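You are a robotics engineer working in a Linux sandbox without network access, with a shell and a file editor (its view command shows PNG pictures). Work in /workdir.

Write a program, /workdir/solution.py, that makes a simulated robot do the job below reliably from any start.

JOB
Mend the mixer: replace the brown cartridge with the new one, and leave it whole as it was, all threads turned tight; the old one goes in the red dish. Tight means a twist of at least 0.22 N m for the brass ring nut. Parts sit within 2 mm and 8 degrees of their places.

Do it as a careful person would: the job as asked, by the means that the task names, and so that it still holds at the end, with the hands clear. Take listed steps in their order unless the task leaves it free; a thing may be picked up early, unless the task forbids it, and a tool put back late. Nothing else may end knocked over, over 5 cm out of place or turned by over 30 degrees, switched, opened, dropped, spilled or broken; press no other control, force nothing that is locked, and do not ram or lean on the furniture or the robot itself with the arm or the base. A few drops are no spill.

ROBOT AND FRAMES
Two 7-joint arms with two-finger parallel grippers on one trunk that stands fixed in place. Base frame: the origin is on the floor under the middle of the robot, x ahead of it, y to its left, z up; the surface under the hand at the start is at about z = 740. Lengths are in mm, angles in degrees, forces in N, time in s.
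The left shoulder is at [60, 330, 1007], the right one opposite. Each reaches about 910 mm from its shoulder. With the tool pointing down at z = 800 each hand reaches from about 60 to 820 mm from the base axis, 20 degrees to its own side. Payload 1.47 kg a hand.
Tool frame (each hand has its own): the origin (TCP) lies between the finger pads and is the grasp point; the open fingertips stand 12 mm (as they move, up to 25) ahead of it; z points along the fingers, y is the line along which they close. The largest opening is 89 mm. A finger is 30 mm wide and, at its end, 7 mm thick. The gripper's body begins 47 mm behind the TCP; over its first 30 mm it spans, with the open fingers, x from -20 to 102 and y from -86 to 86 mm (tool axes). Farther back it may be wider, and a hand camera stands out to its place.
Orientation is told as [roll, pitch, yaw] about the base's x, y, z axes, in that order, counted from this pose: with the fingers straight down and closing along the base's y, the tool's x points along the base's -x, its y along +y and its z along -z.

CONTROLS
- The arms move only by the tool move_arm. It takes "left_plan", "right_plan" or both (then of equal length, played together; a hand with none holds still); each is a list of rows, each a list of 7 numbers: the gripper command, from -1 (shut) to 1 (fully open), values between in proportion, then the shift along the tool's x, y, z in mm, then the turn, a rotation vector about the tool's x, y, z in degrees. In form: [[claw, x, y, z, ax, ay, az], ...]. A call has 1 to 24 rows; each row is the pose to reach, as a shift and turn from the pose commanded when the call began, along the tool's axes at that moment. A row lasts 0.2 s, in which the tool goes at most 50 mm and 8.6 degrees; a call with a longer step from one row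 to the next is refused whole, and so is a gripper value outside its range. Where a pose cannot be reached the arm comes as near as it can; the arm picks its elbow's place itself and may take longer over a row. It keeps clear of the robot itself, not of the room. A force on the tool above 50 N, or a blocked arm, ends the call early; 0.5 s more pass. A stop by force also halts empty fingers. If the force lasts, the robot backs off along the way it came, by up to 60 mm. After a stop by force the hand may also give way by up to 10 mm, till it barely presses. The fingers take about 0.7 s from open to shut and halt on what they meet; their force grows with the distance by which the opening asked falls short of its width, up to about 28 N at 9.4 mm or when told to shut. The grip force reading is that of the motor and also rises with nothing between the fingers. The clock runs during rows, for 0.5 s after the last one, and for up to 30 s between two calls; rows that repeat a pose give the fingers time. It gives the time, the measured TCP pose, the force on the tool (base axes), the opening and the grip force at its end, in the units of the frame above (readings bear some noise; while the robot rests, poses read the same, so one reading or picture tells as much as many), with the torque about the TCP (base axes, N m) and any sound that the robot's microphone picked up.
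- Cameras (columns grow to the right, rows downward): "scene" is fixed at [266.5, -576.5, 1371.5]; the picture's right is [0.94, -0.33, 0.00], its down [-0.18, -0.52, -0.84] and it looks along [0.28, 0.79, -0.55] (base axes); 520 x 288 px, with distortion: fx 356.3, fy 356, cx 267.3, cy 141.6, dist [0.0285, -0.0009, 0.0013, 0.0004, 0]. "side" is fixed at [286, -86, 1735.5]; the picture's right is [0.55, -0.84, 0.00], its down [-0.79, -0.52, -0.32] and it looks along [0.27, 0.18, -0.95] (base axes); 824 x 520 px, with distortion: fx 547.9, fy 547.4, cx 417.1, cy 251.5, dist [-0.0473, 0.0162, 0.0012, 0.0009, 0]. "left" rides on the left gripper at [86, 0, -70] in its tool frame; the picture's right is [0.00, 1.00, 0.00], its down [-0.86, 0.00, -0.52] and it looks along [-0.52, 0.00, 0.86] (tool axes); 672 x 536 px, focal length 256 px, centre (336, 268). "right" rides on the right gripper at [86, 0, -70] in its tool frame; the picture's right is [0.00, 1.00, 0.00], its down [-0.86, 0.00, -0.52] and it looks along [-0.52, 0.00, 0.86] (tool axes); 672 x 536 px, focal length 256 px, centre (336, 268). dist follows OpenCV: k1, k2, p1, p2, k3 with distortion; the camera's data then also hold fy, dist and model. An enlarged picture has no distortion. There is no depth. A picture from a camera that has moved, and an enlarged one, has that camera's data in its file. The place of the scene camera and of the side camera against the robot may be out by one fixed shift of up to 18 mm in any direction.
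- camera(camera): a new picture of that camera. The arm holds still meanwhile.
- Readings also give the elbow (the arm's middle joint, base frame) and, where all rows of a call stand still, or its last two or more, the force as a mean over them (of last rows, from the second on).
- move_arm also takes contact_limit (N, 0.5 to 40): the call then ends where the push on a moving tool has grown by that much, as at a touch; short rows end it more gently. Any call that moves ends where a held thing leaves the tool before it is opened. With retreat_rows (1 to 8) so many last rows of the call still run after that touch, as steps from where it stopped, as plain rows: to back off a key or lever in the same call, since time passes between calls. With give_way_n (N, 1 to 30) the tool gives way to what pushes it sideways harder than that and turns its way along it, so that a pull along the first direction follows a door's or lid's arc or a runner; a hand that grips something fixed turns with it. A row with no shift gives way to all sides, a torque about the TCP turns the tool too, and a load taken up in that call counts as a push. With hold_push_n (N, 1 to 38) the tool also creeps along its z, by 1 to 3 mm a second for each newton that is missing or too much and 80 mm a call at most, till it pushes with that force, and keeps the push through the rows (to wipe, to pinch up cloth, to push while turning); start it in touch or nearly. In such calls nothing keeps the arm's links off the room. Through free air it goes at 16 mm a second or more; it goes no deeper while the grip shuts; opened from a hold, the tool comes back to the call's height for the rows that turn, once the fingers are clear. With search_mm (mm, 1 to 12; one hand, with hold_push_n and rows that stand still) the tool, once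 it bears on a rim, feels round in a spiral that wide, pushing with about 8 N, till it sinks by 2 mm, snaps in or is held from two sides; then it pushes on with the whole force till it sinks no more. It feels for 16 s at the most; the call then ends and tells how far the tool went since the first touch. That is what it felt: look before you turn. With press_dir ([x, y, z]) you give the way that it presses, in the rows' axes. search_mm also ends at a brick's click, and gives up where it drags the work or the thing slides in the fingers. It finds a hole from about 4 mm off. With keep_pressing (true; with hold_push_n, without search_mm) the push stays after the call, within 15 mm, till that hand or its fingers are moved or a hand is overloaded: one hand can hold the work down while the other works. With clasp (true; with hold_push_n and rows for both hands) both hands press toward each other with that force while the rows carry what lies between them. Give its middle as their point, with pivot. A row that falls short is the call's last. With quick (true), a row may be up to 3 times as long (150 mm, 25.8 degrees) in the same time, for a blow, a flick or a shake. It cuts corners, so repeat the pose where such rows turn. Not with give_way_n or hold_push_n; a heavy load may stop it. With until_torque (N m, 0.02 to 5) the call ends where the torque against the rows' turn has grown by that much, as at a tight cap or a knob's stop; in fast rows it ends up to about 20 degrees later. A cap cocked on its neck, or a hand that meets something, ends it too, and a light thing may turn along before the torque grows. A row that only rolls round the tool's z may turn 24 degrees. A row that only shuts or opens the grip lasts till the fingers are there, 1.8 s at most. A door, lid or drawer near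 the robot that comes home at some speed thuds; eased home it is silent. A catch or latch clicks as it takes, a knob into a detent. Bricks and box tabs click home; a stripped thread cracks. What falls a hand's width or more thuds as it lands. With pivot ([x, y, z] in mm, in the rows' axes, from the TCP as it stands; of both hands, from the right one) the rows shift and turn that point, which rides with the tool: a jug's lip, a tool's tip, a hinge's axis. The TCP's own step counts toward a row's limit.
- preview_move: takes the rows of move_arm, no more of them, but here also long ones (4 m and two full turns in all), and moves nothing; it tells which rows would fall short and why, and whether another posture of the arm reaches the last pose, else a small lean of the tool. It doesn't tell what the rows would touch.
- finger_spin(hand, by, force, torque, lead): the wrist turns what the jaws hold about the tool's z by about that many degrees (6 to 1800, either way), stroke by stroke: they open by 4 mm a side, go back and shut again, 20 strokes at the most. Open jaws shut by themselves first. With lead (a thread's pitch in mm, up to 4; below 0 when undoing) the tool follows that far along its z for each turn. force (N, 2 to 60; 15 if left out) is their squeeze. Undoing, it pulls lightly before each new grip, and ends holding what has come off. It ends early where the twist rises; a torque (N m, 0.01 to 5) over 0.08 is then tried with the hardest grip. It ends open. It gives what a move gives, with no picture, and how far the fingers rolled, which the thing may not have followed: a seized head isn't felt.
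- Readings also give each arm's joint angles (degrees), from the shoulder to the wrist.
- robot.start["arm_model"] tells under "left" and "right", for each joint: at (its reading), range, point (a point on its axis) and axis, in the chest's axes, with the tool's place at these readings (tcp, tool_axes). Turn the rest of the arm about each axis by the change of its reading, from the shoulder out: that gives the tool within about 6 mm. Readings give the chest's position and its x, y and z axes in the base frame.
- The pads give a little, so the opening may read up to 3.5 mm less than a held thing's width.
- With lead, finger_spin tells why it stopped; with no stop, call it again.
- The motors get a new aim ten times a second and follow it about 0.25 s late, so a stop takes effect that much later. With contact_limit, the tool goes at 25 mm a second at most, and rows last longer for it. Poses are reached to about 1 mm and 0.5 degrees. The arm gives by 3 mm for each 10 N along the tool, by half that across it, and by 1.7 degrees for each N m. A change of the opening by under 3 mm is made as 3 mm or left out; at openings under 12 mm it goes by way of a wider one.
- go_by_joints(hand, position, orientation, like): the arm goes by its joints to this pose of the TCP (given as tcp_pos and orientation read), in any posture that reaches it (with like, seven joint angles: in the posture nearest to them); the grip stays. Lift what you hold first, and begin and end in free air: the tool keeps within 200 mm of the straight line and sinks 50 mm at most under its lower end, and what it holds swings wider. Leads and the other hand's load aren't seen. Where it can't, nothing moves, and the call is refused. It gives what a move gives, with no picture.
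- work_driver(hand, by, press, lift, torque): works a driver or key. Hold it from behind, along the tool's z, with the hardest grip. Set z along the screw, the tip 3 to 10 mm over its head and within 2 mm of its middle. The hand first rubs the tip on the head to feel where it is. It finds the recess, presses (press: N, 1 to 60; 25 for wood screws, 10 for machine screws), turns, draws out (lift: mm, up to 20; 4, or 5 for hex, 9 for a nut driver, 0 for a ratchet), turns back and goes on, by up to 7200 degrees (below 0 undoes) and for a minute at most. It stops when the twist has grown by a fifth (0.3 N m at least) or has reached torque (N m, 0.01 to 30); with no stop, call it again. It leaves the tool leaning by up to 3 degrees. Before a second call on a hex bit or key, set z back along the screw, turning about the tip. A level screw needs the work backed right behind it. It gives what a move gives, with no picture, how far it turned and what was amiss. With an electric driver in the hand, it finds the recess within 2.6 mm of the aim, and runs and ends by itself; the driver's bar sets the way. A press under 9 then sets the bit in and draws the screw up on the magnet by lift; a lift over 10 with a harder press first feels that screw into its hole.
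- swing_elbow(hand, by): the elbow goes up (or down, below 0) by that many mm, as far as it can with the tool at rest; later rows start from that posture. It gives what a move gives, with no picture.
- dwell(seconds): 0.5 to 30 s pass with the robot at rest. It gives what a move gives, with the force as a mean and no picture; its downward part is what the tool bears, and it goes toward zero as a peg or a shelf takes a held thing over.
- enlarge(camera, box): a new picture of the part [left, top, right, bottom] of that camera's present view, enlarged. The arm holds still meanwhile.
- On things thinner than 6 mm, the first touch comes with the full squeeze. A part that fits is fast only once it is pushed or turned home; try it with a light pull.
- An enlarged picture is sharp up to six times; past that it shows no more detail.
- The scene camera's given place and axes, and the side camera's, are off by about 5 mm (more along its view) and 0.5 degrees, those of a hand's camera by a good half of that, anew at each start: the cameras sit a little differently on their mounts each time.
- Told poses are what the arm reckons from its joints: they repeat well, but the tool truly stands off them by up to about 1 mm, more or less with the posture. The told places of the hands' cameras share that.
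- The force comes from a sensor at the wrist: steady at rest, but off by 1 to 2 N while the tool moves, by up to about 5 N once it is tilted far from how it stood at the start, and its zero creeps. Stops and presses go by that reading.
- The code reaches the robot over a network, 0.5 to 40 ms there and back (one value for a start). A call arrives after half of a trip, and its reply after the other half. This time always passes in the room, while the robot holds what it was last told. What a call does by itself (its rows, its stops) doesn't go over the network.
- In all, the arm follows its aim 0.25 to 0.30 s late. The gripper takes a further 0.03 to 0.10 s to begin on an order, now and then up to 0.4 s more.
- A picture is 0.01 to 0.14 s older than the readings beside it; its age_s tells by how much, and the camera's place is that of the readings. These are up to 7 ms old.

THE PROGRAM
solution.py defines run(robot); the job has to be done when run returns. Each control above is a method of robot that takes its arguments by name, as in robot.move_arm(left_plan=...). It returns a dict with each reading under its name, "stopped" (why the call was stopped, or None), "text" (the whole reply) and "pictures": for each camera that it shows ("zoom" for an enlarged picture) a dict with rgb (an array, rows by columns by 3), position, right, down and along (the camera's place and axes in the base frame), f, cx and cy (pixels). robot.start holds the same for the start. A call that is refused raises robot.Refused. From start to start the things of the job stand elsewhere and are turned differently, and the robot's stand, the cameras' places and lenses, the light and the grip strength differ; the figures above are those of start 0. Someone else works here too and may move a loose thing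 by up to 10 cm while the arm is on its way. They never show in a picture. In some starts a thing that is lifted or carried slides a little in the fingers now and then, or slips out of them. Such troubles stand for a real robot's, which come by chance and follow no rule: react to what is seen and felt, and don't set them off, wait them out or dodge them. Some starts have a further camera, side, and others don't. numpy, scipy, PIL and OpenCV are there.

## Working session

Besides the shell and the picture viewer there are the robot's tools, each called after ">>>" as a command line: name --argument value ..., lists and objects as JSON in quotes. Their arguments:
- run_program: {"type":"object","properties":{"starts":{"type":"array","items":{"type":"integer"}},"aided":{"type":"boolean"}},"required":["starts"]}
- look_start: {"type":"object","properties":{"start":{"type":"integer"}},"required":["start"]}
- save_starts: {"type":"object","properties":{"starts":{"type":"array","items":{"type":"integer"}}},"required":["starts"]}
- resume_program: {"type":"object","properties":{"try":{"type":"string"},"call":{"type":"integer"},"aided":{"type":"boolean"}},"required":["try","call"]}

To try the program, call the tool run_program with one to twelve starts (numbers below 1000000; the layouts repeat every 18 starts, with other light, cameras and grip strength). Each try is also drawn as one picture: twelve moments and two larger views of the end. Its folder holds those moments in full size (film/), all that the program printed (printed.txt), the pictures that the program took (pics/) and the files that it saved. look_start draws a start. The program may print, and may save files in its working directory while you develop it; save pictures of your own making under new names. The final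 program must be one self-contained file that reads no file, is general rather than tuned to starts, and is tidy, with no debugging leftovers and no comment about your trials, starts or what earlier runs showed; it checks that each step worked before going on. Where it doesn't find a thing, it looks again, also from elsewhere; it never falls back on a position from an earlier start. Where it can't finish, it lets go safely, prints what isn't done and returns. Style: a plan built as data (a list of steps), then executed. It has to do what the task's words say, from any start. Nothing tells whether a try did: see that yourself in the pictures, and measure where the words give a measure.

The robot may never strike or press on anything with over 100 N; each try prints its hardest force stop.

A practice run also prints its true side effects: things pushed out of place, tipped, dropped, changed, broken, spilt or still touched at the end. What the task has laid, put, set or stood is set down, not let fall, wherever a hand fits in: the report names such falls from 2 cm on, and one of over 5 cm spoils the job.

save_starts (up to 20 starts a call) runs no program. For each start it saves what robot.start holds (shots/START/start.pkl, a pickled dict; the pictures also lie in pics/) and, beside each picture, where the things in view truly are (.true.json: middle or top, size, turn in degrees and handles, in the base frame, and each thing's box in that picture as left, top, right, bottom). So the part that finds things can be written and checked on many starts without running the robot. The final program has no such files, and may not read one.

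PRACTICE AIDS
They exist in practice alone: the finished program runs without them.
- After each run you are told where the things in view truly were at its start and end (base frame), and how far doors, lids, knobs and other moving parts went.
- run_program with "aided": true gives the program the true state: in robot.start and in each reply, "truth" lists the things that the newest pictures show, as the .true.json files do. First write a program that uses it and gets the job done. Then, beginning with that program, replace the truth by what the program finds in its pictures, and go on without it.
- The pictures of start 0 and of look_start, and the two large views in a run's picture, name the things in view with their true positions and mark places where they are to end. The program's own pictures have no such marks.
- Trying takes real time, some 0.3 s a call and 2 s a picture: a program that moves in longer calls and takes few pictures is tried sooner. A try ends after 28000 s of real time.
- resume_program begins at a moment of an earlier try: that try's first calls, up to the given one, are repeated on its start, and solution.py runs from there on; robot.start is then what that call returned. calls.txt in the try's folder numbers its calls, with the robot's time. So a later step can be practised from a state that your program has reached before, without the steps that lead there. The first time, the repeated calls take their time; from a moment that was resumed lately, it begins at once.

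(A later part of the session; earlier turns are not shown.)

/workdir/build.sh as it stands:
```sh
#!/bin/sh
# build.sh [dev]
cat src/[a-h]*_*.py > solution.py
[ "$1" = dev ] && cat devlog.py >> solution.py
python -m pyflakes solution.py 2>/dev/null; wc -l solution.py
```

```bash
cd /workdir; cat src/h_job.py; cat dev_tumble.py; cat devlog.py
```

```text
# ---------------------------------------------------------------- the job

TIGHT = 0.34              # N m, with a margin over what the job asks for
SNAP_FORCE = 30.0
PAST_STEM = 28.0          # at this opening the fingertips bear on the dome, either side of the stem
NUDGES = [(0, 0, 0), (0, 0, 0)] + [(*level(angle, radius)[:2], turn) for radius in (0.6, 1.2)
                                   for angle, turn in zip(range(0, 720, 120), (0, 2.5, -2.5) * 2)]


class Job(Handler):
    """The steps of the job.  Each can be run again after a mishap and then does what is left of it."""

    def seat(self, part):
        """The part's target on the tap; the lever goes the way that the stem is turned."""
        room = self.room
        along = room.parts['new'].pose if part.kind is LEVER_KIND else room.tap
        return [(0, pose(place_of(room.tap) + (0, 0, part.kind.rest), heading(along)))]

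    def dish_places(self, _):
        shifts = grid(span(10, 10), span(5, 5), [DISH_FLOOR - BOARD])
        return [(2 * math.hypot(*shift[:2]), self.room.dish @ pose(shift, yaw))
                for shift in shifts for yaw in range(0, 360, 10)]

    def stand_ready(self, part):
        self.make_ready(part, self.seat)

    def take_off(self, part):
        self.locate(part)
        if self.room.over_tap(part.pose):
            self.put(self.fetch(part, self.parking), self.parking)
            self.locate(part)

    def discard(self, part):
        for _ in range(3):
            self.locate(part)
            if not self.room.over_tap(part.pose):
                self.locate_dish()
                if not self.confirm(self.active, part):
                    continue
                if self.room.in_dish(part):
                    return
            self.put(self.fetch(part, self.dish_places), self.dish_places, self.see_dish)
        raise Trouble(f'the {part.name} is not in the dish')

    def fit(self, part):
        """Put the part on the tap, as far as it goes without force."""
        self.locate(part)
        if not self.room.over_tap(part.pose):
            view = self.inspect_tap()
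            if part.kind is LEVER_KIND:
                self.measure_stem(view)
            self.insert(self.fetch(part, self.seat))
        self.inspect_tap()

    def measure_stem(self, view):
        cartridge = self.room.parts['new']
        score, frame = find_seated(view, STEM, cartridge.pose, 90)
        if score > SURE and abs(wrap(heading(frame) - heading(self.room.tap))) < 6:
            cartridge.pose = frame

    def insert(self, arm):
        part, kind, room = arm.held, arm.held.kind, self.room
        seat = self.seat(part)[0][1]

        def over(height, nudge=(0, 0, 0)):
            return moved(seat, (*nudge[:2], height - kind.rest), (0, 0, nudge[2])) @ inverse(arm.hold)

        def check_fit():
            if not self.best_target(arm, [(0, seat)]):
                raise Trouble(f'the {part.name} has slid too far in the fingers')

        check_fit()
        self.travel(arm, over(kind.clear + 8))
        self.look_in_hand(arm)
        check_fit()
        score, block = find_flat(arm.look(), BLOCK, room.tap, 100, 15)
        if score > 0.65 and apart(block, room.tap) > 4:
            raise Trouble('the tap has been moved')
        arm.settle(over(kind.clear + 8), 1.2)
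        blocked = arm.touch(over(kind.gate), 5, 4)
        for nudge in [] if blocked else NUDGES:
            self.check_hold(arm)
            arm.line(over(kind.gate, nudge))
            arm.settle(over(kind.gate, nudge), 0.5)
            short = self.lower(arm, over(kind.rest), 2.2)
            if short < -8:
                break
            if short < 2.2:
                return self.release(arm, seat)
            arm.touch(raised(arm.aim, over(kind.gate)[2, 3] - arm.aim[2, 3]), kind.pull, 3)
            self.look_in_hand(arm)
        self.check_hold(arm)
        part.pose = arm.tool @ arm.hold
        self.lift(arm, part, RIM + kind.clear + 8 - part.pose[2, 3])
        raise Trouble(f'the {part.name} does not go onto the tap')

    def screw_on(self, nut):
        self.fit(nut)
        arm, start = self.left, self.nut_grasp(nut, 330)
        self.travel(arm, arm.within_reach(raised(start, self.rise(nut))), nut.kind.width + SPREAD)
        tight = not arm.touch(start, 5, 5) and any(self.tighten(nut) for _ in range(7))
        self.let_go(arm, nut)
        self.inspect_tap()
        if not tight or nut.pose[2, 3] > RIM + nut.kind.seat + 2.5:
            self.take_off(nut)
            raise Trouble(f'the {nut.name} did not run down its thread')

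    def tighten(self, nut):
        """One stroke of the wrist, slow once the nut begins to bear; tells whether it is tight."""
        arm = self.left
        idle = self.regrip_nut(nut, 330)
        creeping, twists = 0, [0.0] * 8
        while (left := arm.posture(arm.aim)[1] - 25) > 2:
            if creeping or max(twists[-3:]) > 0.14:
                creeping = max(creeping - 1, 0)
                self.turn_nut(nut, -1.5, 1.5)
            elif self.turn_nut(nut, -min(left, 105), 4.5, until_torque=0.12):
                creeping = 12
            twists.append(arm.twist - idle)
            if np.mean(twists[-3:]) > TIGHT or np.mean(twists[-8:]) > TIGHT - 0.06:
                return True
        return False

    def snap_on(self, part):
        """Put a cover on and press it home with the fingertips."""
        self.fit(part)
        arm = self.left
        arm.grip(PAST_STEM if part.kind is DOME_KIND else 0)
        home = RIM + part.kind.seat + part.kind.height + fingertip(arm.opening)
        above = moved(arm.aim, (*(part.pose - arm.tool)[:2, 3], 0))
        arm.line(above)
        idle, arm.heard = arm.push, ''
        arm.touch(raised(above, home - 4 - above[2, 3]), 3, 2.5)
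        for _ in range(12):
            if 'snap' in arm.heard or arm.push - idle > SNAP_FORCE:
                break
            arm.line(raised(arm.aim, -2.5))
        pressed = 'snap' in arm.heard or arm.push - idle > SNAP_FORCE and arm.tool[2, 3] < home + 1.5
        arm.line(above, 10)
        part.pose = raised(part.pose, RIM + part.kind.seat - part.pose[2, 3])
        self.inspect_tap()
        if not pressed or arm.heard.rfind('pop') > arm.heard.rfind('snap'):
            self.take_off(part)
            raise Trouble(f'the {part.name} did not snap home')

    def free_hands(self):
        """Set down whatever a hand still holds."""
        for arm in self.arms:
            if arm.held:
                self.put(arm, lambda part: self.parking(part) + self.as_held(arm))

    def withdraw(self):
        for arm in self.arms:
            self.travel(arm, arm.rest, MAX_OPENING)

    def carry_out(self, step):
        """Run a step until it works; gives what went wrong last if it never does."""
        for _ in range(step.tries):
            try:
                self.free_hands()
                step.action(self, *(self.room.parts[key] for key in step.parts))
                return None
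            except (Trouble, self.robot.Refused) as trouble:
                print(f'{step.words}: {trouble}')
                reason = trouble
        return reason


@dataclass
class Step:
    words: str
    action: callable
    parts: tuple = ()
    tries: int = 6


PLAN = [
    Step('find the tap', Job.find_work, tries=2),
    Step('measure how the camera sits', Job.calibrate, tries=3),
    Step('find the red dish', Job.locate_dish, tries=2),
    Step('stand the new cartridge ready', Job.stand_ready, ('new',)),
    Step('pull off the lever', Job.take_off, ('lever',)),
    Step('pull off the dome', Job.take_off, ('dome',)),
    Step('unscrew the ring nut', Job.take_off, ('nut',)),
    Step('put the old cartridge in the dish', Job.discard, ('old',)),
    Step('set the new cartridge in', Job.fit, ('new',)),
    Step('screw the ring nut tight', Job.screw_on, ('nut',)),
    Step('snap the dome on', Job.snap_on, ('dome',)),
    Step('snap the lever on', Job.snap_on, ('lever',)),
    Step('see that the old cartridge is in the dish', Job.discard, ('old',)),
]
LAST_STEP = Step('take the hands away', Job.withdraw, tries=3)


def run(robot):
    job = Job(robot)
    for number, step in enumerate(PLAN):
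        if job.carry_out(step):
            print('Not done: ' + '; '.join(step.words for step in PLAN[number:]) + '.')
            break
    else:
        print('The mixer is mended and the old cartridge is in the dish.')
    job.carry_out(LAST_STEP)

def _tour(job, part, tag):
    place = place_of(part.pose)
    for k, (arm, _) in enumerate(job.overviews([place, place + (70, -90, 0)])):
        if k in (0, 1, 2, 3, 5):
            arm.look(); _note('TOUR %s %s %s' % (part.name, tag, _fmt(part.pose)))
            job.see(arm, part, part.pose)
        if k == 5: break
def _flip(kind, f):
    g = f @ pose((0, 0, kind.height), pitch=180)
    return kind.footing(g) @ kind.resting(attitude(g))
def lay(job, part, how):
    global standing_grips
    old, kind, S = standing_grips, part.kind, {'flip': False}
    def confirm(arm, p):
        g = _flip(kind, p.pose) if S['flip'] else p.pose
        _note('CONF %s %s' % (p.name, _fmt(g)))
        score, f = job.see(arm, p, g)
        if score < 0.42: f = kind.footing(g) @ kind.resting(attitude(g))
        p.pose = _flip(kind, f) if S['flip'] else f
        return True
    def inhand(arm):
        arm.look_closely(apply(arm.tool @ arm.hold, (0, 0, 12)), 45)
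        f = arm.tool @ arm.hold
        _note('INHAND %s %s' % (part.name, np.round(f @ pose((0, 0, kind.height), pitch=180) if S['flip'] else f, 3).tolist()))
    job.confirm, job.look_in_hand = confirm, inhand
    try:
        standing_grips = lambda kind, least: slanting_grips(kind)
        places = job.turning_places(part, LYING)
        move = job.choose(part, places)
        standing_grips = old
        if not move: raise Trouble('no way to lay it down')
        for _ in range(3):
            if job.pick(part, move): break
        job.put(move.arm, lambda _: places)
        _tour(job, part, 'lying')
        if how == UPSIDE_DOWN:
            S['flip'] = True; part.pose = _flip(kind, part.pose)
            job.put(job.fetch(part, job.parking), job.parking)
            part.pose = _flip(kind, part.pose); S['flip'] = False
            _tour(job, part, 'inverted')
    finally:
        standing_grips = old
        del job.confirm, job.look_in_hand
    part.last_place, part.pose = place_of(job.room.tap) + (0, 60, 0), None
    job.locate(part)
PLAN[7:7] = [Step('lay dome', lambda job, p: lay(job, p, UPSIDE_DOWN), ('dome',), 1), Step('lay nut', lambda job, p: lay(job, p, UPSIDE_DOWN), ('nut',), 1)]

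import pickle as _pickle, time as _time
_T = []
_S = {'depth': 0, 'spy': None}
def _note(text):
    spy = _S['spy']
    _T.append('%4d %6.1f %s%s' % (len(spy.log) - 1, spy.t, '  ' * _S['depth'], text))
def _fmt(x):
    if isinstance(x, np.ndarray) and x.shape == (4, 4):
        if -0.9999 < x[2, 2] < -0.3 or x[2, 2] < -0.3 and x[2, 3] > 775: return 'T' + str(np.round(x[:3, 3], 1).tolist() + np.round(tool_angles(x), 1).tolist())
        return 'P' + str(np.round(x[:3, 3], 1).tolist() + [round(axis_heading(x) if attitude(x) == LYING else heading(x), 1), round(tilt(x), 1)])
    if isinstance(x, np.ndarray): return str(np.round(x, 1).tolist()) if x.size < 7 else 'arr'
    if isinstance(x, (float, np.floating)): return '%.2f' % x
    if isinstance(x, Part): return x.name
    if isinstance(x, Arm): return x.side
    if isinstance(x, Step): return x.words
    if isinstance(x, Move): return 'Move(%.0f %s hold %s -> %s)' % (x.cost, x.arm.side, _fmt(inverse(x.hold)), _fmt(x.target))
    if isinstance(x, tuple): return '(' + ', '.join(map(_fmt, x)) + ')'
    if isinstance(x, list): return 'list%d' % len(x)
    if isinstance(x, Shape): return next((k for k, v in globals().items() if v is x), 'shape')
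    if isinstance(x, (int, str, bool, np.bool_)) or x is None: return str(x)[:60]
    return ''
def _wrap(fn, name, enter):
    def call(*a, **k):
        head = name + '(' + ', '.join(filter(None, map(_fmt, a))) + ')'
        t0 = _time.process_time()
        if enter: _note(head); _S['depth'] += 1
        try: out = fn(*a, **k)
        except Exception as e:
            _S['depth'] -= enter; _note('!! %s: %r' % (name, e)); raise
        _S['depth'] -= enter
        dt = _time.process_time() - t0
        extra = ''
        if name == 'look_in_hand': extra = ' hold ' + _fmt(inverse(a[1].hold))
        if name in ('settle', 'touch', 'grip', 'lower', 'turn_nut', 'travel', 'regrip_nut'):
            arm = a[0] if isinstance(a[0], Arm) else a[1] if isinstance(a[1], Arm) else a[0].left
            extra = ' at %s w %.1f F %s tw %.2f %s' % (_fmt(arm.tool), arm.opening, arm.reading[arm.side + '_ft_force'], arm.twist, arm.heard)
        if not enter or out is not None or extra: _note((head if not enter else '= ' + name) + ' -> ' + _fmt(out) + extra + (' cpu %.1f' % dt if dt > 2 and not enter else ''))
        return out
    return call
for _n in 'find_board find_dish find_flat find_part find_on_tap find_in_hand candidates fit_mount'.split():
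    globals()[_n] = _wrap(globals()[_n], _n, 0)
for _c, _enter, _names in ((Job, 1, 'carry_out pick put insert unscrew locate inspect_tap lift release'),
                           (Job, 0, 'choose travel look_in_hand lower turn_nut regrip_nut parking turning_places'), (Arm, 0, 'settle touch grip')):
    for _n in _names.split(): setattr(_c, _n, _wrap(getattr(_c, _n), _n, _enter))
class _Spy:
    def __init__(s, robot):
        s._r = robot; s.start = robot.start; s.Refused = robot.Refused; s.log = [('start', {}, s._strip(robot.start))]; s.t = 0
    def _strip(s, rep):
        o = dict(rep)
        o['pictures'] = {c: {k: v for k, v in p.items() if k != 'rgb'} for c, p in rep.get('pictures', {}).items()}
        return o
    def __getattr__(s, name):
        fn = getattr(s._r, name)
        def call(**kw):
            rep = fn(**kw)
            s.log.append((name, kw, s._strip(rep))); s.t = rep.get('t', s.t)
            if rep.get('heard'): _note('HEARD ' + str(rep['heard']))
            if rep.get('stopped') and 'as much as was asked' not in rep['stopped']: _note('STOP ' + rep['stopped'][:110])
            return rep
        return call
_run = run
def run(robot):
    spy = _S['spy'] = _Spy(robot); _T.clear()
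    try:
        _run(spy)
    finally:
        _pickle.dump(spy.log, open('log.pkl', 'wb'))
        open('trace.txt', 'w').write('\n'.join(_T) + '\n')
```

```bash
cd /workdir; ./build.sh dev
```

```text
1812 solution.py
```

>>> run_program --starts '[35,24,17,4,8]'

```text
start 35: the program ran to its end; ended at 696 s after 418 calls; force stops 0; side effects: none; picture: runs/018_start35/film.png
truly, at the start (base frame, mm): new cartridge middle [806.0, 39.0, 758.0], turned -109.0 degrees; chrome dome cover middle [677.0, 140.0, 867.0], turned -90.0 degrees; chrome mixer lever middle [646.0, 140.0, 891.0], turned -90.0 degrees; red dish top [625.0, -72.0, 753.0], turned -90.0 degrees; mixer tap body middle [653.0, 140.0, 803.0], turned -90.0 degrees; red dish middle [625.0, -72.0, 760.0], turned -90.0 degrees; blue work board middle [655.0, 140.0, 744.0], turned -90.0 degrees
truly, at the end (base frame, mm): new cartridge middle [677.0, 140.0, 857.0], turned -91.0 degrees; chrome dome cover middle [678.0, 140.0, 867.0], turned -90.0 degrees; chrome mixer lever middle [647.0, 140.0, 891.0], turned -90.0 degrees; brown cartridge middle [623.0, -71.0, 791.0], turned -89.0 degrees; red dish top [626.0, -72.0, 753.0], turned -90.0 degrees
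stand the new cartridge ready: the new cartridge cannot be set down where it should go
unscrew the ring nut: the ring nut slipped out of the fingers
The mixer is mended and the old cartridge is in the dish.

start 24: the program ran to its end; ended at 596 s after 355 calls; force stops 0; side effects: none; picture: runs/018_start24/film.png
truly, at the start (base frame, mm): new cartridge middle [721.0, -41.0, 787.0], turned 4.0 degrees; chrome dome cover middle [677.0, 140.0, 867.0], turned -90.0 degrees; chrome mixer lever middle [646.0, 140.0, 891.0], turned -90.0 degrees; red dish top [625.0, -72.0, 753.0], turned -90.0 degrees; mixer tap body middle [653.0, 140.0, 803.0], turned -90.0 degrees; red dish middle [625.0, -72.0, 760.0], turned -90.0 degrees; blue work board middle [655.0, 140.0, 744.0], turned -90.0 degrees
truly, at the end (base frame, mm): new cartridge middle [676.0, 140.0, 857.0], turned -89.0 degrees; chrome dome cover middle [678.0, 140.0, 867.0], turned -91.0 degrees; chrome mixer lever middle [647.0, 138.0, 891.0], turned -88.0 degrees; brown cartridge middle [623.0, -76.0, 791.0], turned -30.0 degrees; red dish top [625.0, -72.0, 753.0], turned -90.0 degrees
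The mixer is mended and the old cartridge is in the dish.

start 17: the program ran to its end; ended at 590 s after 343 calls; force stops 0; side effects: none; picture: runs/018_start17/film.png
truly, at the start (base frame, mm): new cartridge middle [806.0, 39.0, 758.0], turned -109.0 degrees; chrome dome cover middle [677.0, 140.0, 867.0], turned -90.0 degrees; chrome mixer lever middle [646.0, 140.0, 891.0], turned -90.0 degrees; red dish top [625.0, -72.0, 753.0], turned -90.0 degrees
truly, at the end (base frame, mm): new cartridge middle [677.0, 139.0, 857.0], turned -91.0 degrees; brass ring nut middle [678.0, 140.0, 860.0], turned -103.0 degrees; chrome dome cover middle [678.0, 140.0, 867.0], turned -90.0 degrees; chrome mixer lever middle [702.0, 226.0, 762.0], turned -75.0 degrees; brown cartridge middle [625.0, -71.0, 791.0], turned -89.0 degrees; red dish top [625.0, -72.0, 753.0], turned -90.0 degrees
stand the new cartridge ready: the new cartridge cannot be set down where it should go
snap the lever on: no hand can get at the lever
snap the lever on: no hand can get at the lever
snap the lever on: no hand can get at the lever
snap the lever on: no hand can get at the lever
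snap the lever on: no hand can get at the lever
snap the lever on: no hand can get at the lever
Not done: snap the lever on; see that the old cartridge is in the dish.

start 4: the program ran to its end; ended at 669 s after 396 calls; force stops 0; side effects: none; picture: runs/018_start4/film.png
truly, at the start (base frame, mm): new cartridge middle [822.0, 1.0, 757.0], turned 89.0 degrees; chrome dome cover middle [677.0, 140.0, 867.0], turned -90.0 degrees; chrome mixer lever middle [646.0, 140.0, 891.0], turned -90.0 degrees; red dish top [714.0, -78.0, 753.0], turned 81.0 degrees
truly, at the end (base frame, mm): new cartridge middle [676.0, 139.0, 857.0], turned -90.0 degrees; chrome dome cover middle [678.0, 140.0, 867.0], turned -90.0 degrees; chrome mixer lever middle [647.0, 139.0, 891.0], turned -90.0 degrees; brown cartridge middle [712.0, -78.0, 791.0], turned -118.0 degrees; red dish top [714.0, -78.0, 753.0], turned 81.0 degrees
The mixer is mended and the old cartridge is in the dish.

start 8: the program ran to its end; ended at 591 s after 350 calls; force stops 0; side effects: none; picture: runs/018_start8/film.png
truly, at the start (base frame, mm): new cartridge middle [681.0, -17.0, 757.0], turned 95.0 degrees; chrome dome cover middle [527.0, 190.0, 867.0], turned -90.0 degrees; chrome mixer lever middle [496.0, 190.0, 891.0], turned -90.0 degrees; red dish top [475.0, -22.0, 753.0], turned -90.0 degrees; red dish middle [475.0, -22.0, 760.0], turned -90.0 degrees; mixer tap body middle [503.0, 190.0, 803.0], turned -90.0 degrees; blue work board middle [505.0, 190.0, 744.0], turned -90.0 degrees
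truly, at the end (base frame, mm): new cartridge middle [526.0, 190.0, 857.0], turned -91.0 degrees; chrome dome cover middle [527.0, 190.0, 867.0], turned -90.0 degrees; chrome mixer lever middle [496.0, 190.0, 891.0], turned -90.0 degrees; brown cartridge middle [471.0, -22.0, 791.0], turned -88.0 degrees; red dish top [475.0, -22.0, 753.0], turned -90.0 degrees; yellow duster middle [520.0, -557.0, 979.0], its own corners [[513.0, -456.0, 892.0], [507.0, -650.0, 898.0], [538.0, -646.0, 898.0], [522.0, -457.0, 905.0]], 8% lying open; mixer tap body middle [503.0, 190.0, 803.0], turned -90.0 degrees; blue work board middle [505.0, 190.0, 744.0], turned -90.0 degrees
The mixer is mended and the old cartridge is in the dish.
```

```bash
cd /workdir; grep -n -i "lever" runs/018_start17/trace.txt | cut -c1-220 | tail -60
```

```text
108:  69  130.7 carry_out(pull off the lever)
109:  69  130.7   locate(lever)
110:  69  130.7   locate(lever)
111:  69  130.7   parking(lever) -> list300
112:  69  130.7   choose(lever, list300) -> Move(11 left hold P[0.0, 0.0, 28.2, 30.0, 180.0] -> P[730.3, 314.4, 748.9, 180.0, 0.0])
113:  69  130.7   pick(lever, Move(11 left hold P[0.0, 0.0, 28.2, 30.0, 180.0] -> P[730.3, 314.4, 748.9, 180.0, 0.0]))
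117:  73  141.1       find_on_tap(lever, P[676.9, 139.1, 857.0, 179.9, 0.0]) -> (0.75, P[676.8, 139.4, 878.0, -179.9, 0.0])
124:  79  149.6     lift(left, lever, 31.04)
132:  81  151.7     parking(lever) -> list300
136:  83  156.8     parking(lever) -> list300
141:  88  164.8     find_part(lever, P[730.3, 314.4, 748.9, 180.0, 0.0]) -> (0.79, P[730.7, 313.2, 749.1, -179.5, 0.0])
143:  88  164.8   locate(lever)
450: 318  562.1 carry_out(snap the lever on)
451: 318  562.1   locate(lever)
457: 321  563.8   locate(lever)
458: 321  563.8   choose(lever, list1) -> Move(2 left hold P[-0.0, -0.0, 28.2, 30.0, 180.0] -> P[677.8, 139.1, 879.0, 179.1, 0.0])
459: 321  563.8   pick(lever, Move(2 left hold P[-0.0, -0.0, 28.2, 30.0, 180.0] -> P[677.8, 139.1, 879.0, 179.1, 0.0]))
461: 323  567.6     find_part(lever, P[730.7, 313.2, 749.1, -179.5, 0.0]) -> (0.00, P[719.5, 319.7, 749.1, 55.1, 0.0])
463: 323  567.6   locate(lever)
465: 325  570.9     candidates(lever, 0, [730.7, 313.2, 769.0]) -> list5
466: 326  570.9     find_part(lever, P[730.7, 233.2, 749.0, 179.7, 0.0]) -> (0.79, P[732.6, 233.4, 749.1, -164.7, 0.0])
467: 326  570.9   choose(lever, list1) -> None
468: 326  570.9   parking(lever) -> list300
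469: 326  570.9   choose(lever, list300) -> None
470: 326  570.9   locate(lever)
476: 329  575.3   locate(lever)
477: 329  575.3   choose(lever, list1) -> None
478: 329  575.3   parking(lever) -> list300
479: 329  575.3   choose(lever, list300) -> None
480: 329  575.3   locate(lever)
486: 332  577.3   locate(lever)
487: 332  577.3   choose(lever, list1) -> None
488: 332  577.3   parking(lever) -> list300
489: 332  577.3   choose(lever, list300) -> None
490: 332  577.3   locate(lever)
496: 335  579.5   locate(lever)
497: 335  579.5   choose(lever, list1) -> None
498: 335  579.5   parking(lever) -> list300
499: 335  579.5   choose(lever, list300) -> None
500: 335  579.5   locate(lever)
506: 338  580.9   locate(lever)
507: 338  580.9   choose(lever, list1) -> None
508: 338  580.9   parking(lever) -> list300
509: 338  580.9   choose(lever, list300) -> None
510: 338  580.9   locate(lever)
516: 341  582.4   locate(lever)
517: 341  582.4   choose(lever, list1) -> None
518: 341  582.4   parking(lever) -> list300
519: 341  582.4   choose(lever, list300) -> None
```

```bash
cd /workdir; awk '/stand the new cartridge ready/{f=1} /pull off the lever/{f=0} f' runs/018_start17/trace.txt | cut -c1-230 | head -90
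```

```text
  18   44.5 carry_out(stand the new cartridge ready)
  18   44.5   locate(new cartridge)
  19   45.7     travel(left, T[672.7, -7.9, 957.2, 1.4, -6.9, -4.0], 89.00) -> None at T[674.0, -6.7, 957.6, 1.6, -7.0, -4.2] w 88.9 F [0.1, -0.1, -0.3] tw 0.01 
  20   45.7     candidates(new cartridge, 0, [695.9, -20.7, 769.0]) -> list0
  20   45.7     candidates(new cartridge, 1, [695.9, -20.7, 769.0]) -> list5
  21   45.7     find_part(new cartridge, P[769.2, 49.2, 757.5, -15.0, 90.0]) -> (0.69, P[770.4, 49.3, 757.4, -17.8, 90.0])
  22   45.7     find_part(new cartridge, P[790.6, 39.5, 766.5, 165.0, 90.0]) -> (0.21, P[788.3, 35.7, 766.5, 159.3, 90.0])
  23   45.7     find_part(new cartridge, P[798.6, 41.5, 757.5, 165.0, 90.0]) -> (0.34, P[799.1, 39.9, 757.4, 161.4, 90.0])
  24   45.7     find_part(new cartridge, P[745.0, 60.3, 757.5, -30.0, 90.0]) -> (0.30, P[750.8, 60.6, 757.5, -28.0, 90.0])
  25   45.7     find_part(new cartridge, P[810.9, 78.2, 757.5, -120.0, 90.0]) -> (0.00, P[809.0, 78.6, 757.5, -117.5, 90.0])
  26   50.9     travel(left, T[767.7, 75.4, 942.6, 12.5, -20.6, -12.6], 89.00) -> None at T[769.1, 77.0, 942.8, 12.5, -20.6, -12.5] w 88.9 F [0.2, -0.3, 0.1] tw 0.02 
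  27   50.9     find_part(new cartridge, P[770.4, 49.3, 757.4, -17.8, 90.0]) -> (0.72, P[770.7, 50.1, 757.4, -18.1, 90.0])
  28   54.8     travel(left, T[767.7, 75.4, 942.6, 98.0, 11.7, -21.1], 89.00) -> None at T[769.2, 76.8, 942.6, 98.2, 11.7, -20.9] w 88.9 F [0.3, -0.6, -0.2] tw 0.04 
  29   54.8     find_part(new cartridge, P[770.4, 49.3, 757.4, -17.8, 90.0]) -> (0.58, P[770.2, 50.4, 757.4, -18.8, 90.0])
  30   59.3     travel(left, T[721.7, 68.5, 951.6, 9.4, -13.8, -8.2], 89.00) -> None at T[722.8, 70.2, 951.9, 9.6, -13.9, -8.1] w 88.9 F [0.4, -0.3, 0.0] tw 0.01 
  31   59.3     find_part(new cartridge, P[770.4, 49.3, 757.4, -17.8, 90.0]) -> (0.70, P[770.0, 50.2, 757.4, -18.0, 90.0])
  31   59.3   choose(new cartridge, list1) -> None
  31   59.3   parking(new cartridge) -> list288
  31   59.3   choose(new cartridge, list288) -> None
  31   59.3   turning_places(new cartridge, 1) -> list42
  31   59.3   choose(new cartridge, list42) -> Move(114 left hold P[-23.6, -2.5, 7.3, 6.0, 72.0] -> P[611.3, 281.5, 766.4, 60.0, 90.0])
  31   59.3   pick(new cartridge, Move(114 left hold P[-23.6, -2.5, 7.3, 6.0, 72.0] -> P[611.3, 281.5, 766.4, 60.0, 90.0]))
  33   67.7     travel(left, T[776.8, 45.5, 829.0, 159.9, 17.9, -6.3], 57.00) -> None at T[777.9, 47.3, 828.3, 160.3, 17.9, -6.1] w 56.8 F [0.3, -0.5, -0.1] tw 0.03 
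  34   67.7     find_part(new cartridge, P[770.7, 50.1, 757.4, -18.1, 90.0]) -> (0.61, P[770.1, 50.0, 757.2, -18.5, 90.0])
  35   68.7     settle(left, T[776.3, 45.4, 828.8, 159.5, 17.9, -6.3], 1.20) -> None at T[776.2, 45.4, 829.0, 159.5, 18.0, -6.6] w 56.8 F [0.4, -0.3, -0.3] tw 0.01 
  36   71.3     touch(left, T[776.3, 45.4, 780.8, 159.5, 17.9, -6.3], 5, 5) -> False at T[776.1, 45.0, 781.3, 159.5, 18.1, -6.5] w 56.8 F [0.3, -0.3, 0.1] tw 0.02 
  37   71.3     find_part(new cartridge, P[770.1, 50.0, 757.2, -18.5, 90.0]) -> (0.60, P[770.3, 50.3, 757.1, -18.6, 90.0])
  40   73.8     settle(left, T[776.4, 45.6, 780.6, 159.5, 17.9, -6.3]) -> None at T[776.5, 45.1, 781.5, 159.7, 18.0, -6.0] w 56.8 F [0.5, -0.5, -0.1] tw 0.02 
  41   74.9     grip(left, 0) -> None at T[776.4, 45.0, 780.6, 159.5, 17.9, -6.5] w 34.8 F [0.2, -0.4, 0.1] tw 0.02 
  41   74.9     lift(left, new cartridge, 35.00)
  42   77.2       touch(left, T[776.4, 45.6, 815.6, 159.5, 17.9, -6.3], 9, 4) -> False at T[776.1, 45.4, 815.3, 159.5, 17.9, -6.5] w 34.8 F [0.3, -0.4, -0.5] tw 0.02 
  43   77.2       find_in_hand(P[770.0, 50.7, 791.8, -18.6, 90.0]) -> (0.62, P[770.0, 50.2, 791.5, -18.3, 90.2])
  43   77.2       look_in_hand(left) -> True hold P[-23.8, -2.3, 7.2, 5.2, 71.7]
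  43   77.2     = lift -> True
  43   77.2   = pick -> True
  43   77.2   put(left)
  45   85.1     travel(left, T[616.9, 286.6, 825.2, -121.9, 18.2, -5.5]) -> None at T[615.5, 286.1, 824.8, -121.6, 18.4, -5.4] w 34.3 F [0.3, -0.4, -0.3] tw 0.03 
  46   85.1     find_in_hand(P[610.0, 281.0, 800.9, 60.3, 89.8]) -> (0.60, P[610.2, 281.3, 799.6, 60.1, 92.3])
  46   85.1     look_in_hand(left) -> True hold P[-25.4, -2.7, 5.8, 6.5, 69.3]
  48   90.6     touch(left, T[616.6, 285.1, 780.8, -122.2, 20.6, -6.8], 3, 2.50) -> True at T[615.8, 284.5, 789.3, -121.9, 20.7, -6.5] w 34.3 F [0.1, -0.4, 0.5] tw 0.02 
  48   90.6     lower(left, T[616.6, 285.1, 791.8, -122.2, 20.6, -6.8], 4) -> -2.47 at T[615.8, 284.5, 789.3, -121.9, 20.7, -6.5] w 34.3 F [0.1, -0.4, 0.5] tw 0.02 
  48   90.6     release(left, P[611.3, 281.5, 766.4, 60.0, 90.0])
  49   91.7       grip(left, 57.00) -> None at T[615.8, 284.5, 789.3, -121.9, 20.7, -6.5] w 56.3 F [0.0, -0.3, 0.1] tw 0.01 
  51   92.8     find_part(new cartridge, P[611.3, 281.5, 766.4, 60.0, 90.0]) -> (0.58, P[609.8, 281.0, 766.3, 60.2, 90.0])
  51   92.8   = put -> True
  51   92.8   locate(new cartridge)
  51   92.8   locate(new cartridge)
  51   92.8   choose(new cartridge, list1) -> None
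  51   92.8   parking(new cartridge) -> list288
  51   92.8   choose(new cartridge, list288) -> Move(118 left hold T[-12.7, -0.0, 32.4, 0.0, -36.0, 0.0] -> P[580.3, 314.4, 748.9, 180.0, 0.0]) cpu 4.3
  51   92.8   pick(new cartridge, Move(118 left hold T[-12.7, -0.0, 32.4, 0.0, -36.0, 0.0] -> P[580.3, 314.4, 748.9, 180.0, 0.0]))
  53  106.5     travel(left, T[625.9, 309.1, 827.0, 60.2, 54.0, 0.0], 57.00) -> None at T[624.9, 308.6, 826.9, 60.6, 54.0, 0.4] w 56.3 F [0.1, 0.0, 0.4] tw 0.00 
  54  106.5     find_part(new cartridge, P[609.8, 281.0, 766.3, 60.2, 90.0]) -> (0.69, P[610.0, 280.5, 766.4, 60.4, 90.0])
  54  106.5     settle(left, T[626.1, 308.7, 827.0, 60.4, 54.0, 0.0], 1.20) -> None at T[624.9, 308.6, 826.9, 60.6, 54.0, 0.4] w 56.3 F [0.1, 0.0, 0.4] tw 0.00 
  55  109.3     touch(left, T[626.1, 308.7, 779.0, 60.4, 54.0, 0.0], 5, 5) -> False at T[626.0, 308.2, 779.2, 60.5, 53.9, 0.3] w 56.3 F [0.1, -0.1, 0.4] tw 0.00 
  56  109.3     find_part(new cartridge, P[610.0, 280.5, 766.4, 60.4, 90.0]) -> (0.66, P[609.9, 280.5, 766.3, 60.2, 90.0])
  56  109.3     settle(left, T[626.0, 308.6, 779.0, 60.2, 54.0, 0.0]) -> None at T[626.0, 308.2, 779.2, 60.5, 53.9, 0.3] w 56.3 F [0.1, -0.1, 0.4] tw 0.00 
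  57  110.8     grip(left, 0) -> None at T[625.6, 308.2, 778.8, 60.6, 53.9, 0.4] w 34.3 F [0.1, 0.1, 0.2] tw -0.01 
  57  110.8     lift(left, new cartridge, 35.00)
  58  113.2       touch(left, T[626.1, 308.7, 814.0, 60.4, 54.0, 0.0], 9, 4) -> False at T[625.6, 308.8, 814.4, 60.6, 53.9, 0.4] w 34.3 F [-0.1, 0.0, -0.2] tw 0.02 
  59  113.2       find_in_hand(P[609.9, 281.1, 801.9, 60.2, 90.0]) -> (0.58, P[609.8, 280.9, 803.3, 60.0, 93.1])
  59  113.2       look_in_hand(left) -> True hold T[-12.9, 0.3, 31.4, 0.2, -39.2, -0.3]
  59  113.2     = lift -> True
  59  113.2   = pick -> True
  59  113.2   put(left)
  61  120.6     travel(left, T[592.5, 293.5, 815.4, -159.8, -39.2, -0.3]) -> None at T[592.2, 293.2, 815.5, -159.7, -39.0, -0.5] w 34.3 F [0.0, -0.1, -0.2] tw 0.00 
  62  120.6     find_in_hand(P[580.1, 289.2, 784.0, -160.1, 0.3]) -> (0.68, P[581.5, 289.8, 783.9, -160.3, 3.8])
  62  120.6     look_in_hand(left) -> True hold T[-13.3, 0.2, 30.8, 0.3, -42.8, -0.0]
  62  120.6   !! put: Trouble('the new cartridge cannot be set down where it should go')
  62  120.6   put(left)
  62  120.6     parking(new cartridge) -> list288
  63  122.8     travel(left, T[591.0, 292.8, 816.8, -159.7, -39.0, -0.5]) -> None at T[590.8, 292.7, 817.1, -159.8, -39.1, -0.4] w 34.3 F [0.2, 0.2, -0.4] tw 0.02 
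  64  122.8     find_in_hand(P[580.1, 289.2, 785.5, -160.4, 3.7]) -> (0.67, P[577.1, 287.9, 786.0, -160.1, 1.9])
  64  122.8     look_in_hand(left) -> True hold T[-13.4, 0.2, 31.6, 0.3, -37.2, -0.4]
  64  122.8     parking(new cartridge) -> list288
  66  128.2     touch(left, T[593.0, 293.8, 769.5, -159.7, -37.2, -0.4], 3, 2.50) -> True at T[592.6, 293.4, 780.8, -159.6, -37.5, -0.7] w 34.3 F [0.1, 0.1, 0.8] tw 0.01 
  66  128.2     lower(left, T[593.0, 293.8, 780.5, -159.7, -37.2, -0.4], 4) -> 0.25 at T[592.6, 293.4, 780.8, -159.6, -37.5, -0.7] w 34.3 F [0.1, 0.1, 0.8] tw 0.01 
  66  128.2     release(left, P[580.3, 289.4, 748.9, -160.0, 0.0])
  67  129.6       grip(left, 57.00) -> None at T[592.6, 293.4, 780.7, -159.6, -37.5, -0.7] w 57.2 F [0.0, 0.0, 0.4] tw 0.02 
  69  130.7     find_part(new cartridge, P[580.3, 289.4, 748.9, -160.0, 0.0]) -> (0.73, P[579.1, 288.6, 748.5, 7.5, 0.1])
  69  130.7   = put -> True
  69  130.7   locate(new cartridge)
  69  130.7   choose(new cartridge, list1) -> Move(26 left hold P[-0.1, -0.1, 66.4, -150.0, 179.9] -> P[676.8, 139.4, 819.0, 179.7, 0.0])
```

View /workdir/runs/018_start17/film.png

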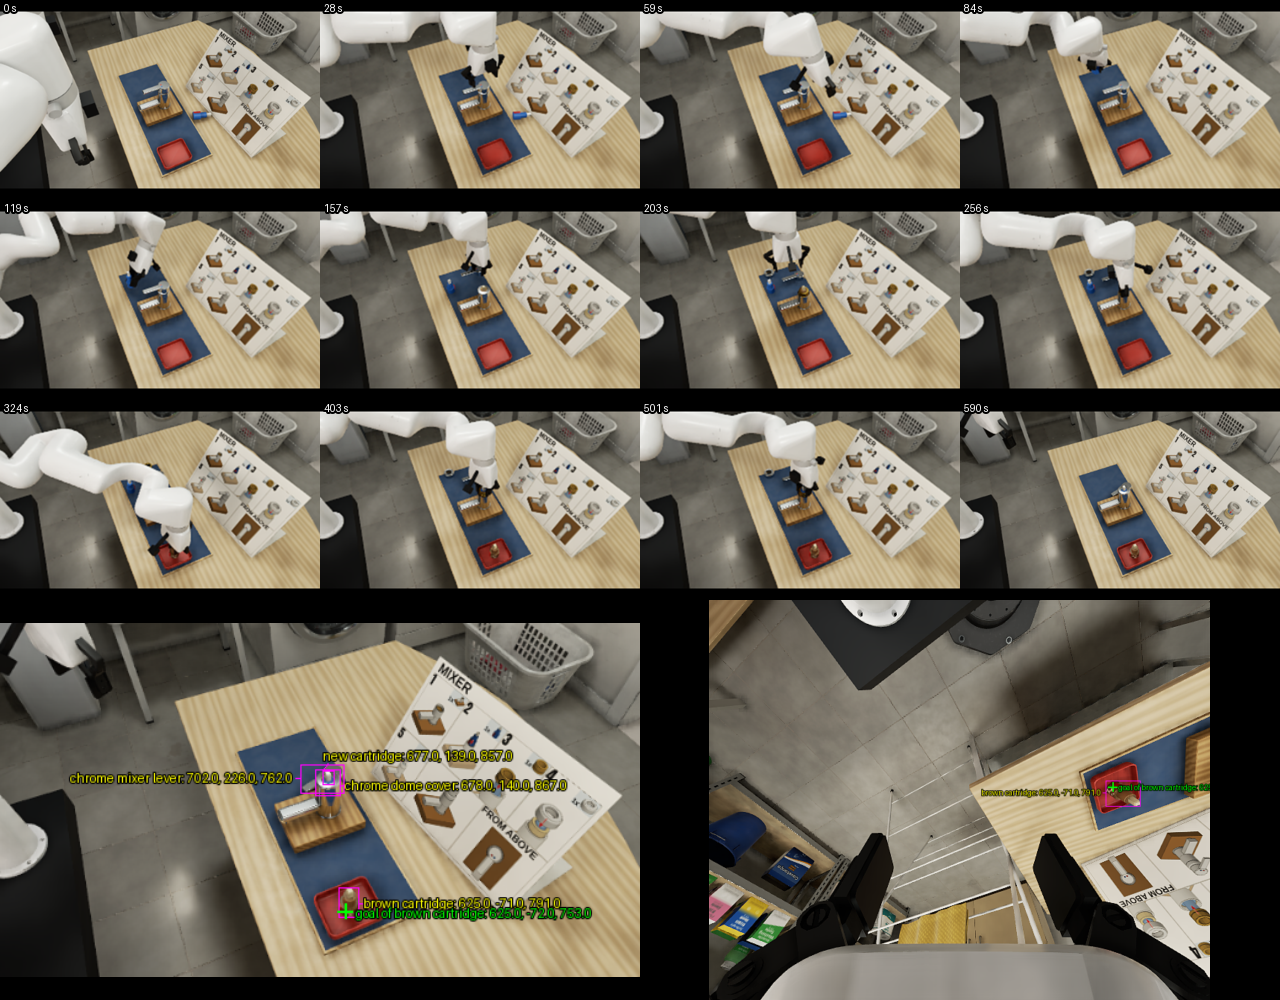

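```bash
cd /workdir; diff src_016/d_find.py src/d_find.py; diff src_016/g2_hand.py src/g2_hand.py | head -220
```

```text
3a4
> CERTAIN = 0.72            # the score that leaves no doubt,
96,103c97,103
<     """A part close to the guess; one that lies keeps the guessed turn about its own axis."""
<     kind = part.kind
<     slack = (5, 5, 0.2, 0.1, 0.1, 5 if lies(guess) else 0.001)
<     frames = [guess]
<     if lies(guess):
<         middle = apply(guess, (0, 0, 30))
<         frames = [moved(guess, turn=(0, 0, yaw)) for yaw in span(15, 3)]
<         frames = [moved(frame, middle - apply(frame, (0, 0, 30))) for frame in frames]
---
>     """A part close to the guess, and in the same attitude."""
>     kind, how = part.kind.seen_as(guess), attitude(guess)
>     slack = (5, 5, 0.2, 0.1, 0.1, 5 if how == LYING else 0.001)
>     frames = [kind.footing(guess) @ kind.resting(how)]
>     if how == LYING:
>         middle = pose((0, 0, 0.4 * kind.height))
>         frames = [moved(frames[0] @ middle, turn=(0, 0, yaw)) @ inverse(middle) for yaw in span(15, 3)]
110,111c110
<     score = view.score(kind.shape, frame) * has_its_colours(view, part, frame)
<     return score, frame @ pose(yaw=-heading(inverse(guess) @ frame)) if lies(guess) else frame
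---
>     return view.score(kind.shape, frame) * has_its_colours(view, part, frame), frame
150,165c149,166
< def candidates(view, part, around, reach, floor):
<     """Likely poses of a part within reach of a place; floor tells what is under a point."""
<     stances = [pose(yaw=heading(around))]
<     if part.kind is CARTRIDGE_KIND:
<         stances += [pose((0, 0, LYING_AXIS), yaw, 90) for yaw in range(0, 360, 15)]
<     hits = []
<     for cell in flat_shifts(reach, 60) + place_of(around) * (1, 1, 0):
<         shifts = flat_shifts(30, 2)
<         floors = np.stack([floor(cell + shifts + margin) for margin in level(np.arange(0, 360, 90), 7)])
<         for z, stance in itertools.product(np.unique(floors), stances):
<             frame, open_ = moved(stance, cell + (0, 0, z)), (floors == z).any(0)
<             if part.kind is CARTRIDGE_KIND:
<                 tint = blueness(view.colours(apply(frame, SHOULDER_SPOTS[::2]) + shifts[:, None]))
<                 open_ &= (tint > 0.3 if part.blue else tint < -0.1).sum(1) >= 2
<             if open_.any():
<                 hits += view.scan(part.kind.rough, [frame], shifts[open_], 2)
---
> def candidates(view, part, how, around, room):
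>     """Likely poses of a part in this attitude, within a hand's length of a place and where no other thing is."""
>     kind, hits = part.kind, []
>     yaws = range(0, 360, 15) if how == LYING else [heading(room.tap)]
>     stances = [pose(yaw=yaw) @ kind.centred(how) for yaw in yaws]
>     shape, shifts = kind.seen_as(stances[0]).rough, flat_shifts(30, 2)
>     for cell in flat_shifts(180, 60) + around * (1, 1, 0):
>         floors = np.stack([room.floor(cell + shifts + margin) for margin in level(np.arange(0, 360, 90), 7)])
>         for z in np.unique(floors):
>             middles = cell + shifts + (0, 0, z + apply(stances[0], (0, 0, kind.height / 2))[2])
>             vacant = (floors == z).any(0) & room.vacant(middles, part) & view.shows(middles)
>             for stance in stances:
>                 frame, open_ = moved(stance, cell + (0, 0, z)), vacant
>                 if kind is CARTRIDGE_KIND:
>                     tint = blueness(view.colours(apply(frame, SHOULDER_SPOTS[::2]) + shifts[:, None]))
>                     open_ = vacant & ((tint > 0.3 if part.blue else tint < -0.1).sum(1) >= 2)
>                 if open_.any():
>                     hits += view.scan(shape, [frame], shifts[open_], 2, wary=True)
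168c169
<         if score > 0.3 and len(chosen) < 4 and all(differ(frame, other, 8, 20) for other in chosen):
---
>         if score > 0.22 and len(chosen) < 5 and all(differ(frame, other, 8, 20) for other in chosen):
3,5c3,25
< def grasps(part):
<     """The ways to take a part: for each width between the jaws, the hand's poses over the part's footing."""
<     kind, found = part.kind, {}
---
> def lying_grips(kind):
>     """Widths and fingertip frames for a lying part: round its body, or clear of its foot so as to stand it up."""
>     for lean, roll in itertools.product(span(57, 3), span(24, 6)):
>         (cos, sin, _), (upright, aslant, _) = level(lean), level(abs(roll))
>         for width, gap in ((kind.width, 3.5), (2 * kind.radius, 3.5), (2 * kind.radius, 10)):
>             corner = (kind.radius - gap - (width / 2 + 12) * aslant) / upright
>             depth = corner - 15 * abs(sin)
>             along = kind.lowest + 1 + 15 * cos if width == kind.width else kind.bulk[0][4] / 2 - depth * sin / cos
>             if corner > 4 and (lean >= 0 or width > kind.width):
>                 for spin in (0, 180):
>                     yield width, pose((0, 0, kind.radius), roll=roll) @ pose((along, 0, -depth), pitch=lean), spin
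> 
> 
> def standing_grips(kind, least):
>     for lean, spin in itertools.product(span(32 if kind is CARTRIDGE_KIND else 24, 4), kind.spins):
>         height = max(kind.tips, kind.lowest + 15 * abs(math.sin(math.radians(lean))), least)
>         yield kind.width, pose((0, 0, height), spin, lean), 180
> 
> 
> def slanting_grips(kind):
>     """Grips with one corner of the fingertips at the foot of a ring's wall, from which it can be tipped over."""
>     for lean, spin, camera in itertools.product(range(33, 58, 3), kind.spins, (0, 180)):
>         yield kind.width, pose((0, 0, kind.lowest + 1), spin, lean) @ pose((-15, 0, 0)), camera
7,8d26
<     def add(width, tips, spin):
<         found.setdefault(width, []).append(tips @ tool_pose((0, 0, fingertip(width)), spin))
10,19c28,33
<     if lies(part.pose):
<         for lean, roll, spin in itertools.product(span(54, 3), span(24, 6), (0, 180)):
<             (cos, sin, _), (upright, aslant, _) = level(lean), level(abs(roll))
<             axis = pose((0, 0, LYING_AXIS), roll=roll)
<             for width, gap in ((kind.width, 3.5), (2 * LYING_AXIS, 3.5), (2 * LYING_AXIS, 10)):
<                 corner = (LYING_AXIS - gap - (width / 2 + 12) * aslant) / upright
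<                 depth = corner - 15 * abs(sin)
<                 along = 33 + 15 * cos if width == kind.width else 16 - depth * sin / cos
<                 if corner > 4 and (lean >= 0 or width > kind.width):
<                     add(width, axis @ pose((along, 0, -depth), pitch=lean), spin)
---
> def grasps(kind, frame):
>     """The ways to take a part: for each width between the jaws, the hand's poses over the part's footing."""
>     if attitude(frame) == LYING:
>         grips = lying_grips(kind)
>     elif attitude(frame) == UPSIDE_DOWN:
>         grips = itertools.chain(standing_grips(kind, 0), slanting_grips(kind))
21,24c35,38
<         least = RIM + 2.5 - part.pose[2, 3] if kind is NUT_KIND and part.pose[2, 3] > RIM - 20 else 0
<         for lean, spin in itertools.product(span(32 if kind is CARTRIDGE_KIND else 24, 4), kind.spins):
<             height = max(kind.tips, kind.lowest + 15 * abs(math.sin(math.radians(lean))), least)
<             add(kind.width, pose((0, 0, height), spin, lean), 180)
---
>         grips = standing_grips(kind, RIM + 2.5 - frame[2, 3] if kind is NUT_KIND and frame[2, 3] > RIM - 20 else 0)
>     found = {}
>     for width, tips, spin in grips:
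>         found.setdefault(width, []).append(tips @ tool_pose((0, 0, fingertip(width)), spin))
77c91
<         if on_tap and lies(part.pose):
---
>         if on_tap and attitude(part.pose) != STANDING:
79,80c93,95
<         for arm, (width, ways) in itertools.product(self.arms[:1 if on_tap else 2], grasps(part).items()):
<             tools = footing(part.pose) @ ways
---
>         choices = grasps(part.kind, part.pose).items()
>         for arm, (width, ways) in itertools.product(self.arms[:1 if on_tap else 2], choices):
>             tools = part.kind.footing(part.pose) @ ways
114,119c129,136
<     def turning_places(self, part):
<         """Targets on the board where a lying part could be taken so as to stand it up."""
<         middle = moved(part.pose, -apply(footing(part.pose), (35, 0, 0)))
<         frames = [pose(place, yaw) @ middle for place in self.board_places()[::3] for yaw in range(0, 360, 20)]
<         frames = [frame for frame in frames if (self.room.floor(apply(frame, [(0, 0, -8), (0, 0, 38)])) == BOARD).all()]
<         ways = grasps(part)[part.kind.width]
---
>     def turning_places(self, part, how):
>         """Targets on the board, in this attitude, where the part can be taken so as to tip it up."""
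>         kind, room = part.kind, self.room
>         centred = kind.centred(how)
>         frames = [pose(place, yaw) @ centred for place in self.board_places()[::3]
>                   for yaw in (range(0, 360, 20) if how == LYING else [0])]
>         frames = [frame for frame in frames if (room.floor(apply(frame, [(0, 0, -8), (0, 0, 38)])) == BOARD).all()]
>         ways = grasps(kind, centred)[kind.width]
122,127c139,148
<         for cost, frame in self.room.free_spots(part, frames)[:150]:
<             tools = footing(frame) @ ways
<             effort = (self.strain(self.left, tools) + self.crowding(tools, part, part.kind.width, frame)).min()
<             if np.isfinite(effort) and differ(frame, part.pose, 20, 15):
<                 targets.append((cost + effort, frame))
<         return targets
---
>         for cost, frame in room.free_spots(part, frames)[:150]:
>             tools = kind.footing(frame) @ ways
>             tools = tools[np.isfinite(self.strain(self.left, tools))]
>             effort = self.strain(self.left, tools) + self.crowding(tools, part, kind.width, frame)
>             if np.isfinite(effort).any() and differ(frame, part.pose, 20, 15):
>                 targets.append((cost + effort.min(), frame))
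>         if attitude(part.pose) == LYING:
>             return targets
>         return [(cost, frame @ pose(yaw=spin)) for cost, frame in sorted(targets, key=lambda target: target[0])[:16]
>                 for spin in kind.spins]
132,133c153,154
<         if lies(part.pose):
<             yield part, self.turning_places(part)
---
>         for how in range(LYING, attitude(part.pose) + 1):
>             yield part, self.turning_places(part, how)
169d189
<         way = inverse(footing(thought)) @ thought @ inverse(move.hold)
173c193
<             return footing(part.pose) @ way
---
>             return part.pose @ inverse(move.hold)
176c196
<             return self.confirm(arm, part) and not differ(footing(thought), footing(part.pose), 8, 9)
---
>             return self.confirm(arm, part) and not differ(thought, part.pose, 8, 9)
205c225
<         return 48 if lies(part.pose) else part.kind.height - part.kind.tips + 14
---
>         return 13 + 2 * part.kind.radius if attitude(part.pose) == LYING else 14 + part.kind.height - part.kind.tips
208c228
<         arm.model = part.kind.as_round() if lies(part.pose) else part.kind
---
>         arm.model = part.kind.seen_as(part.pose)
```

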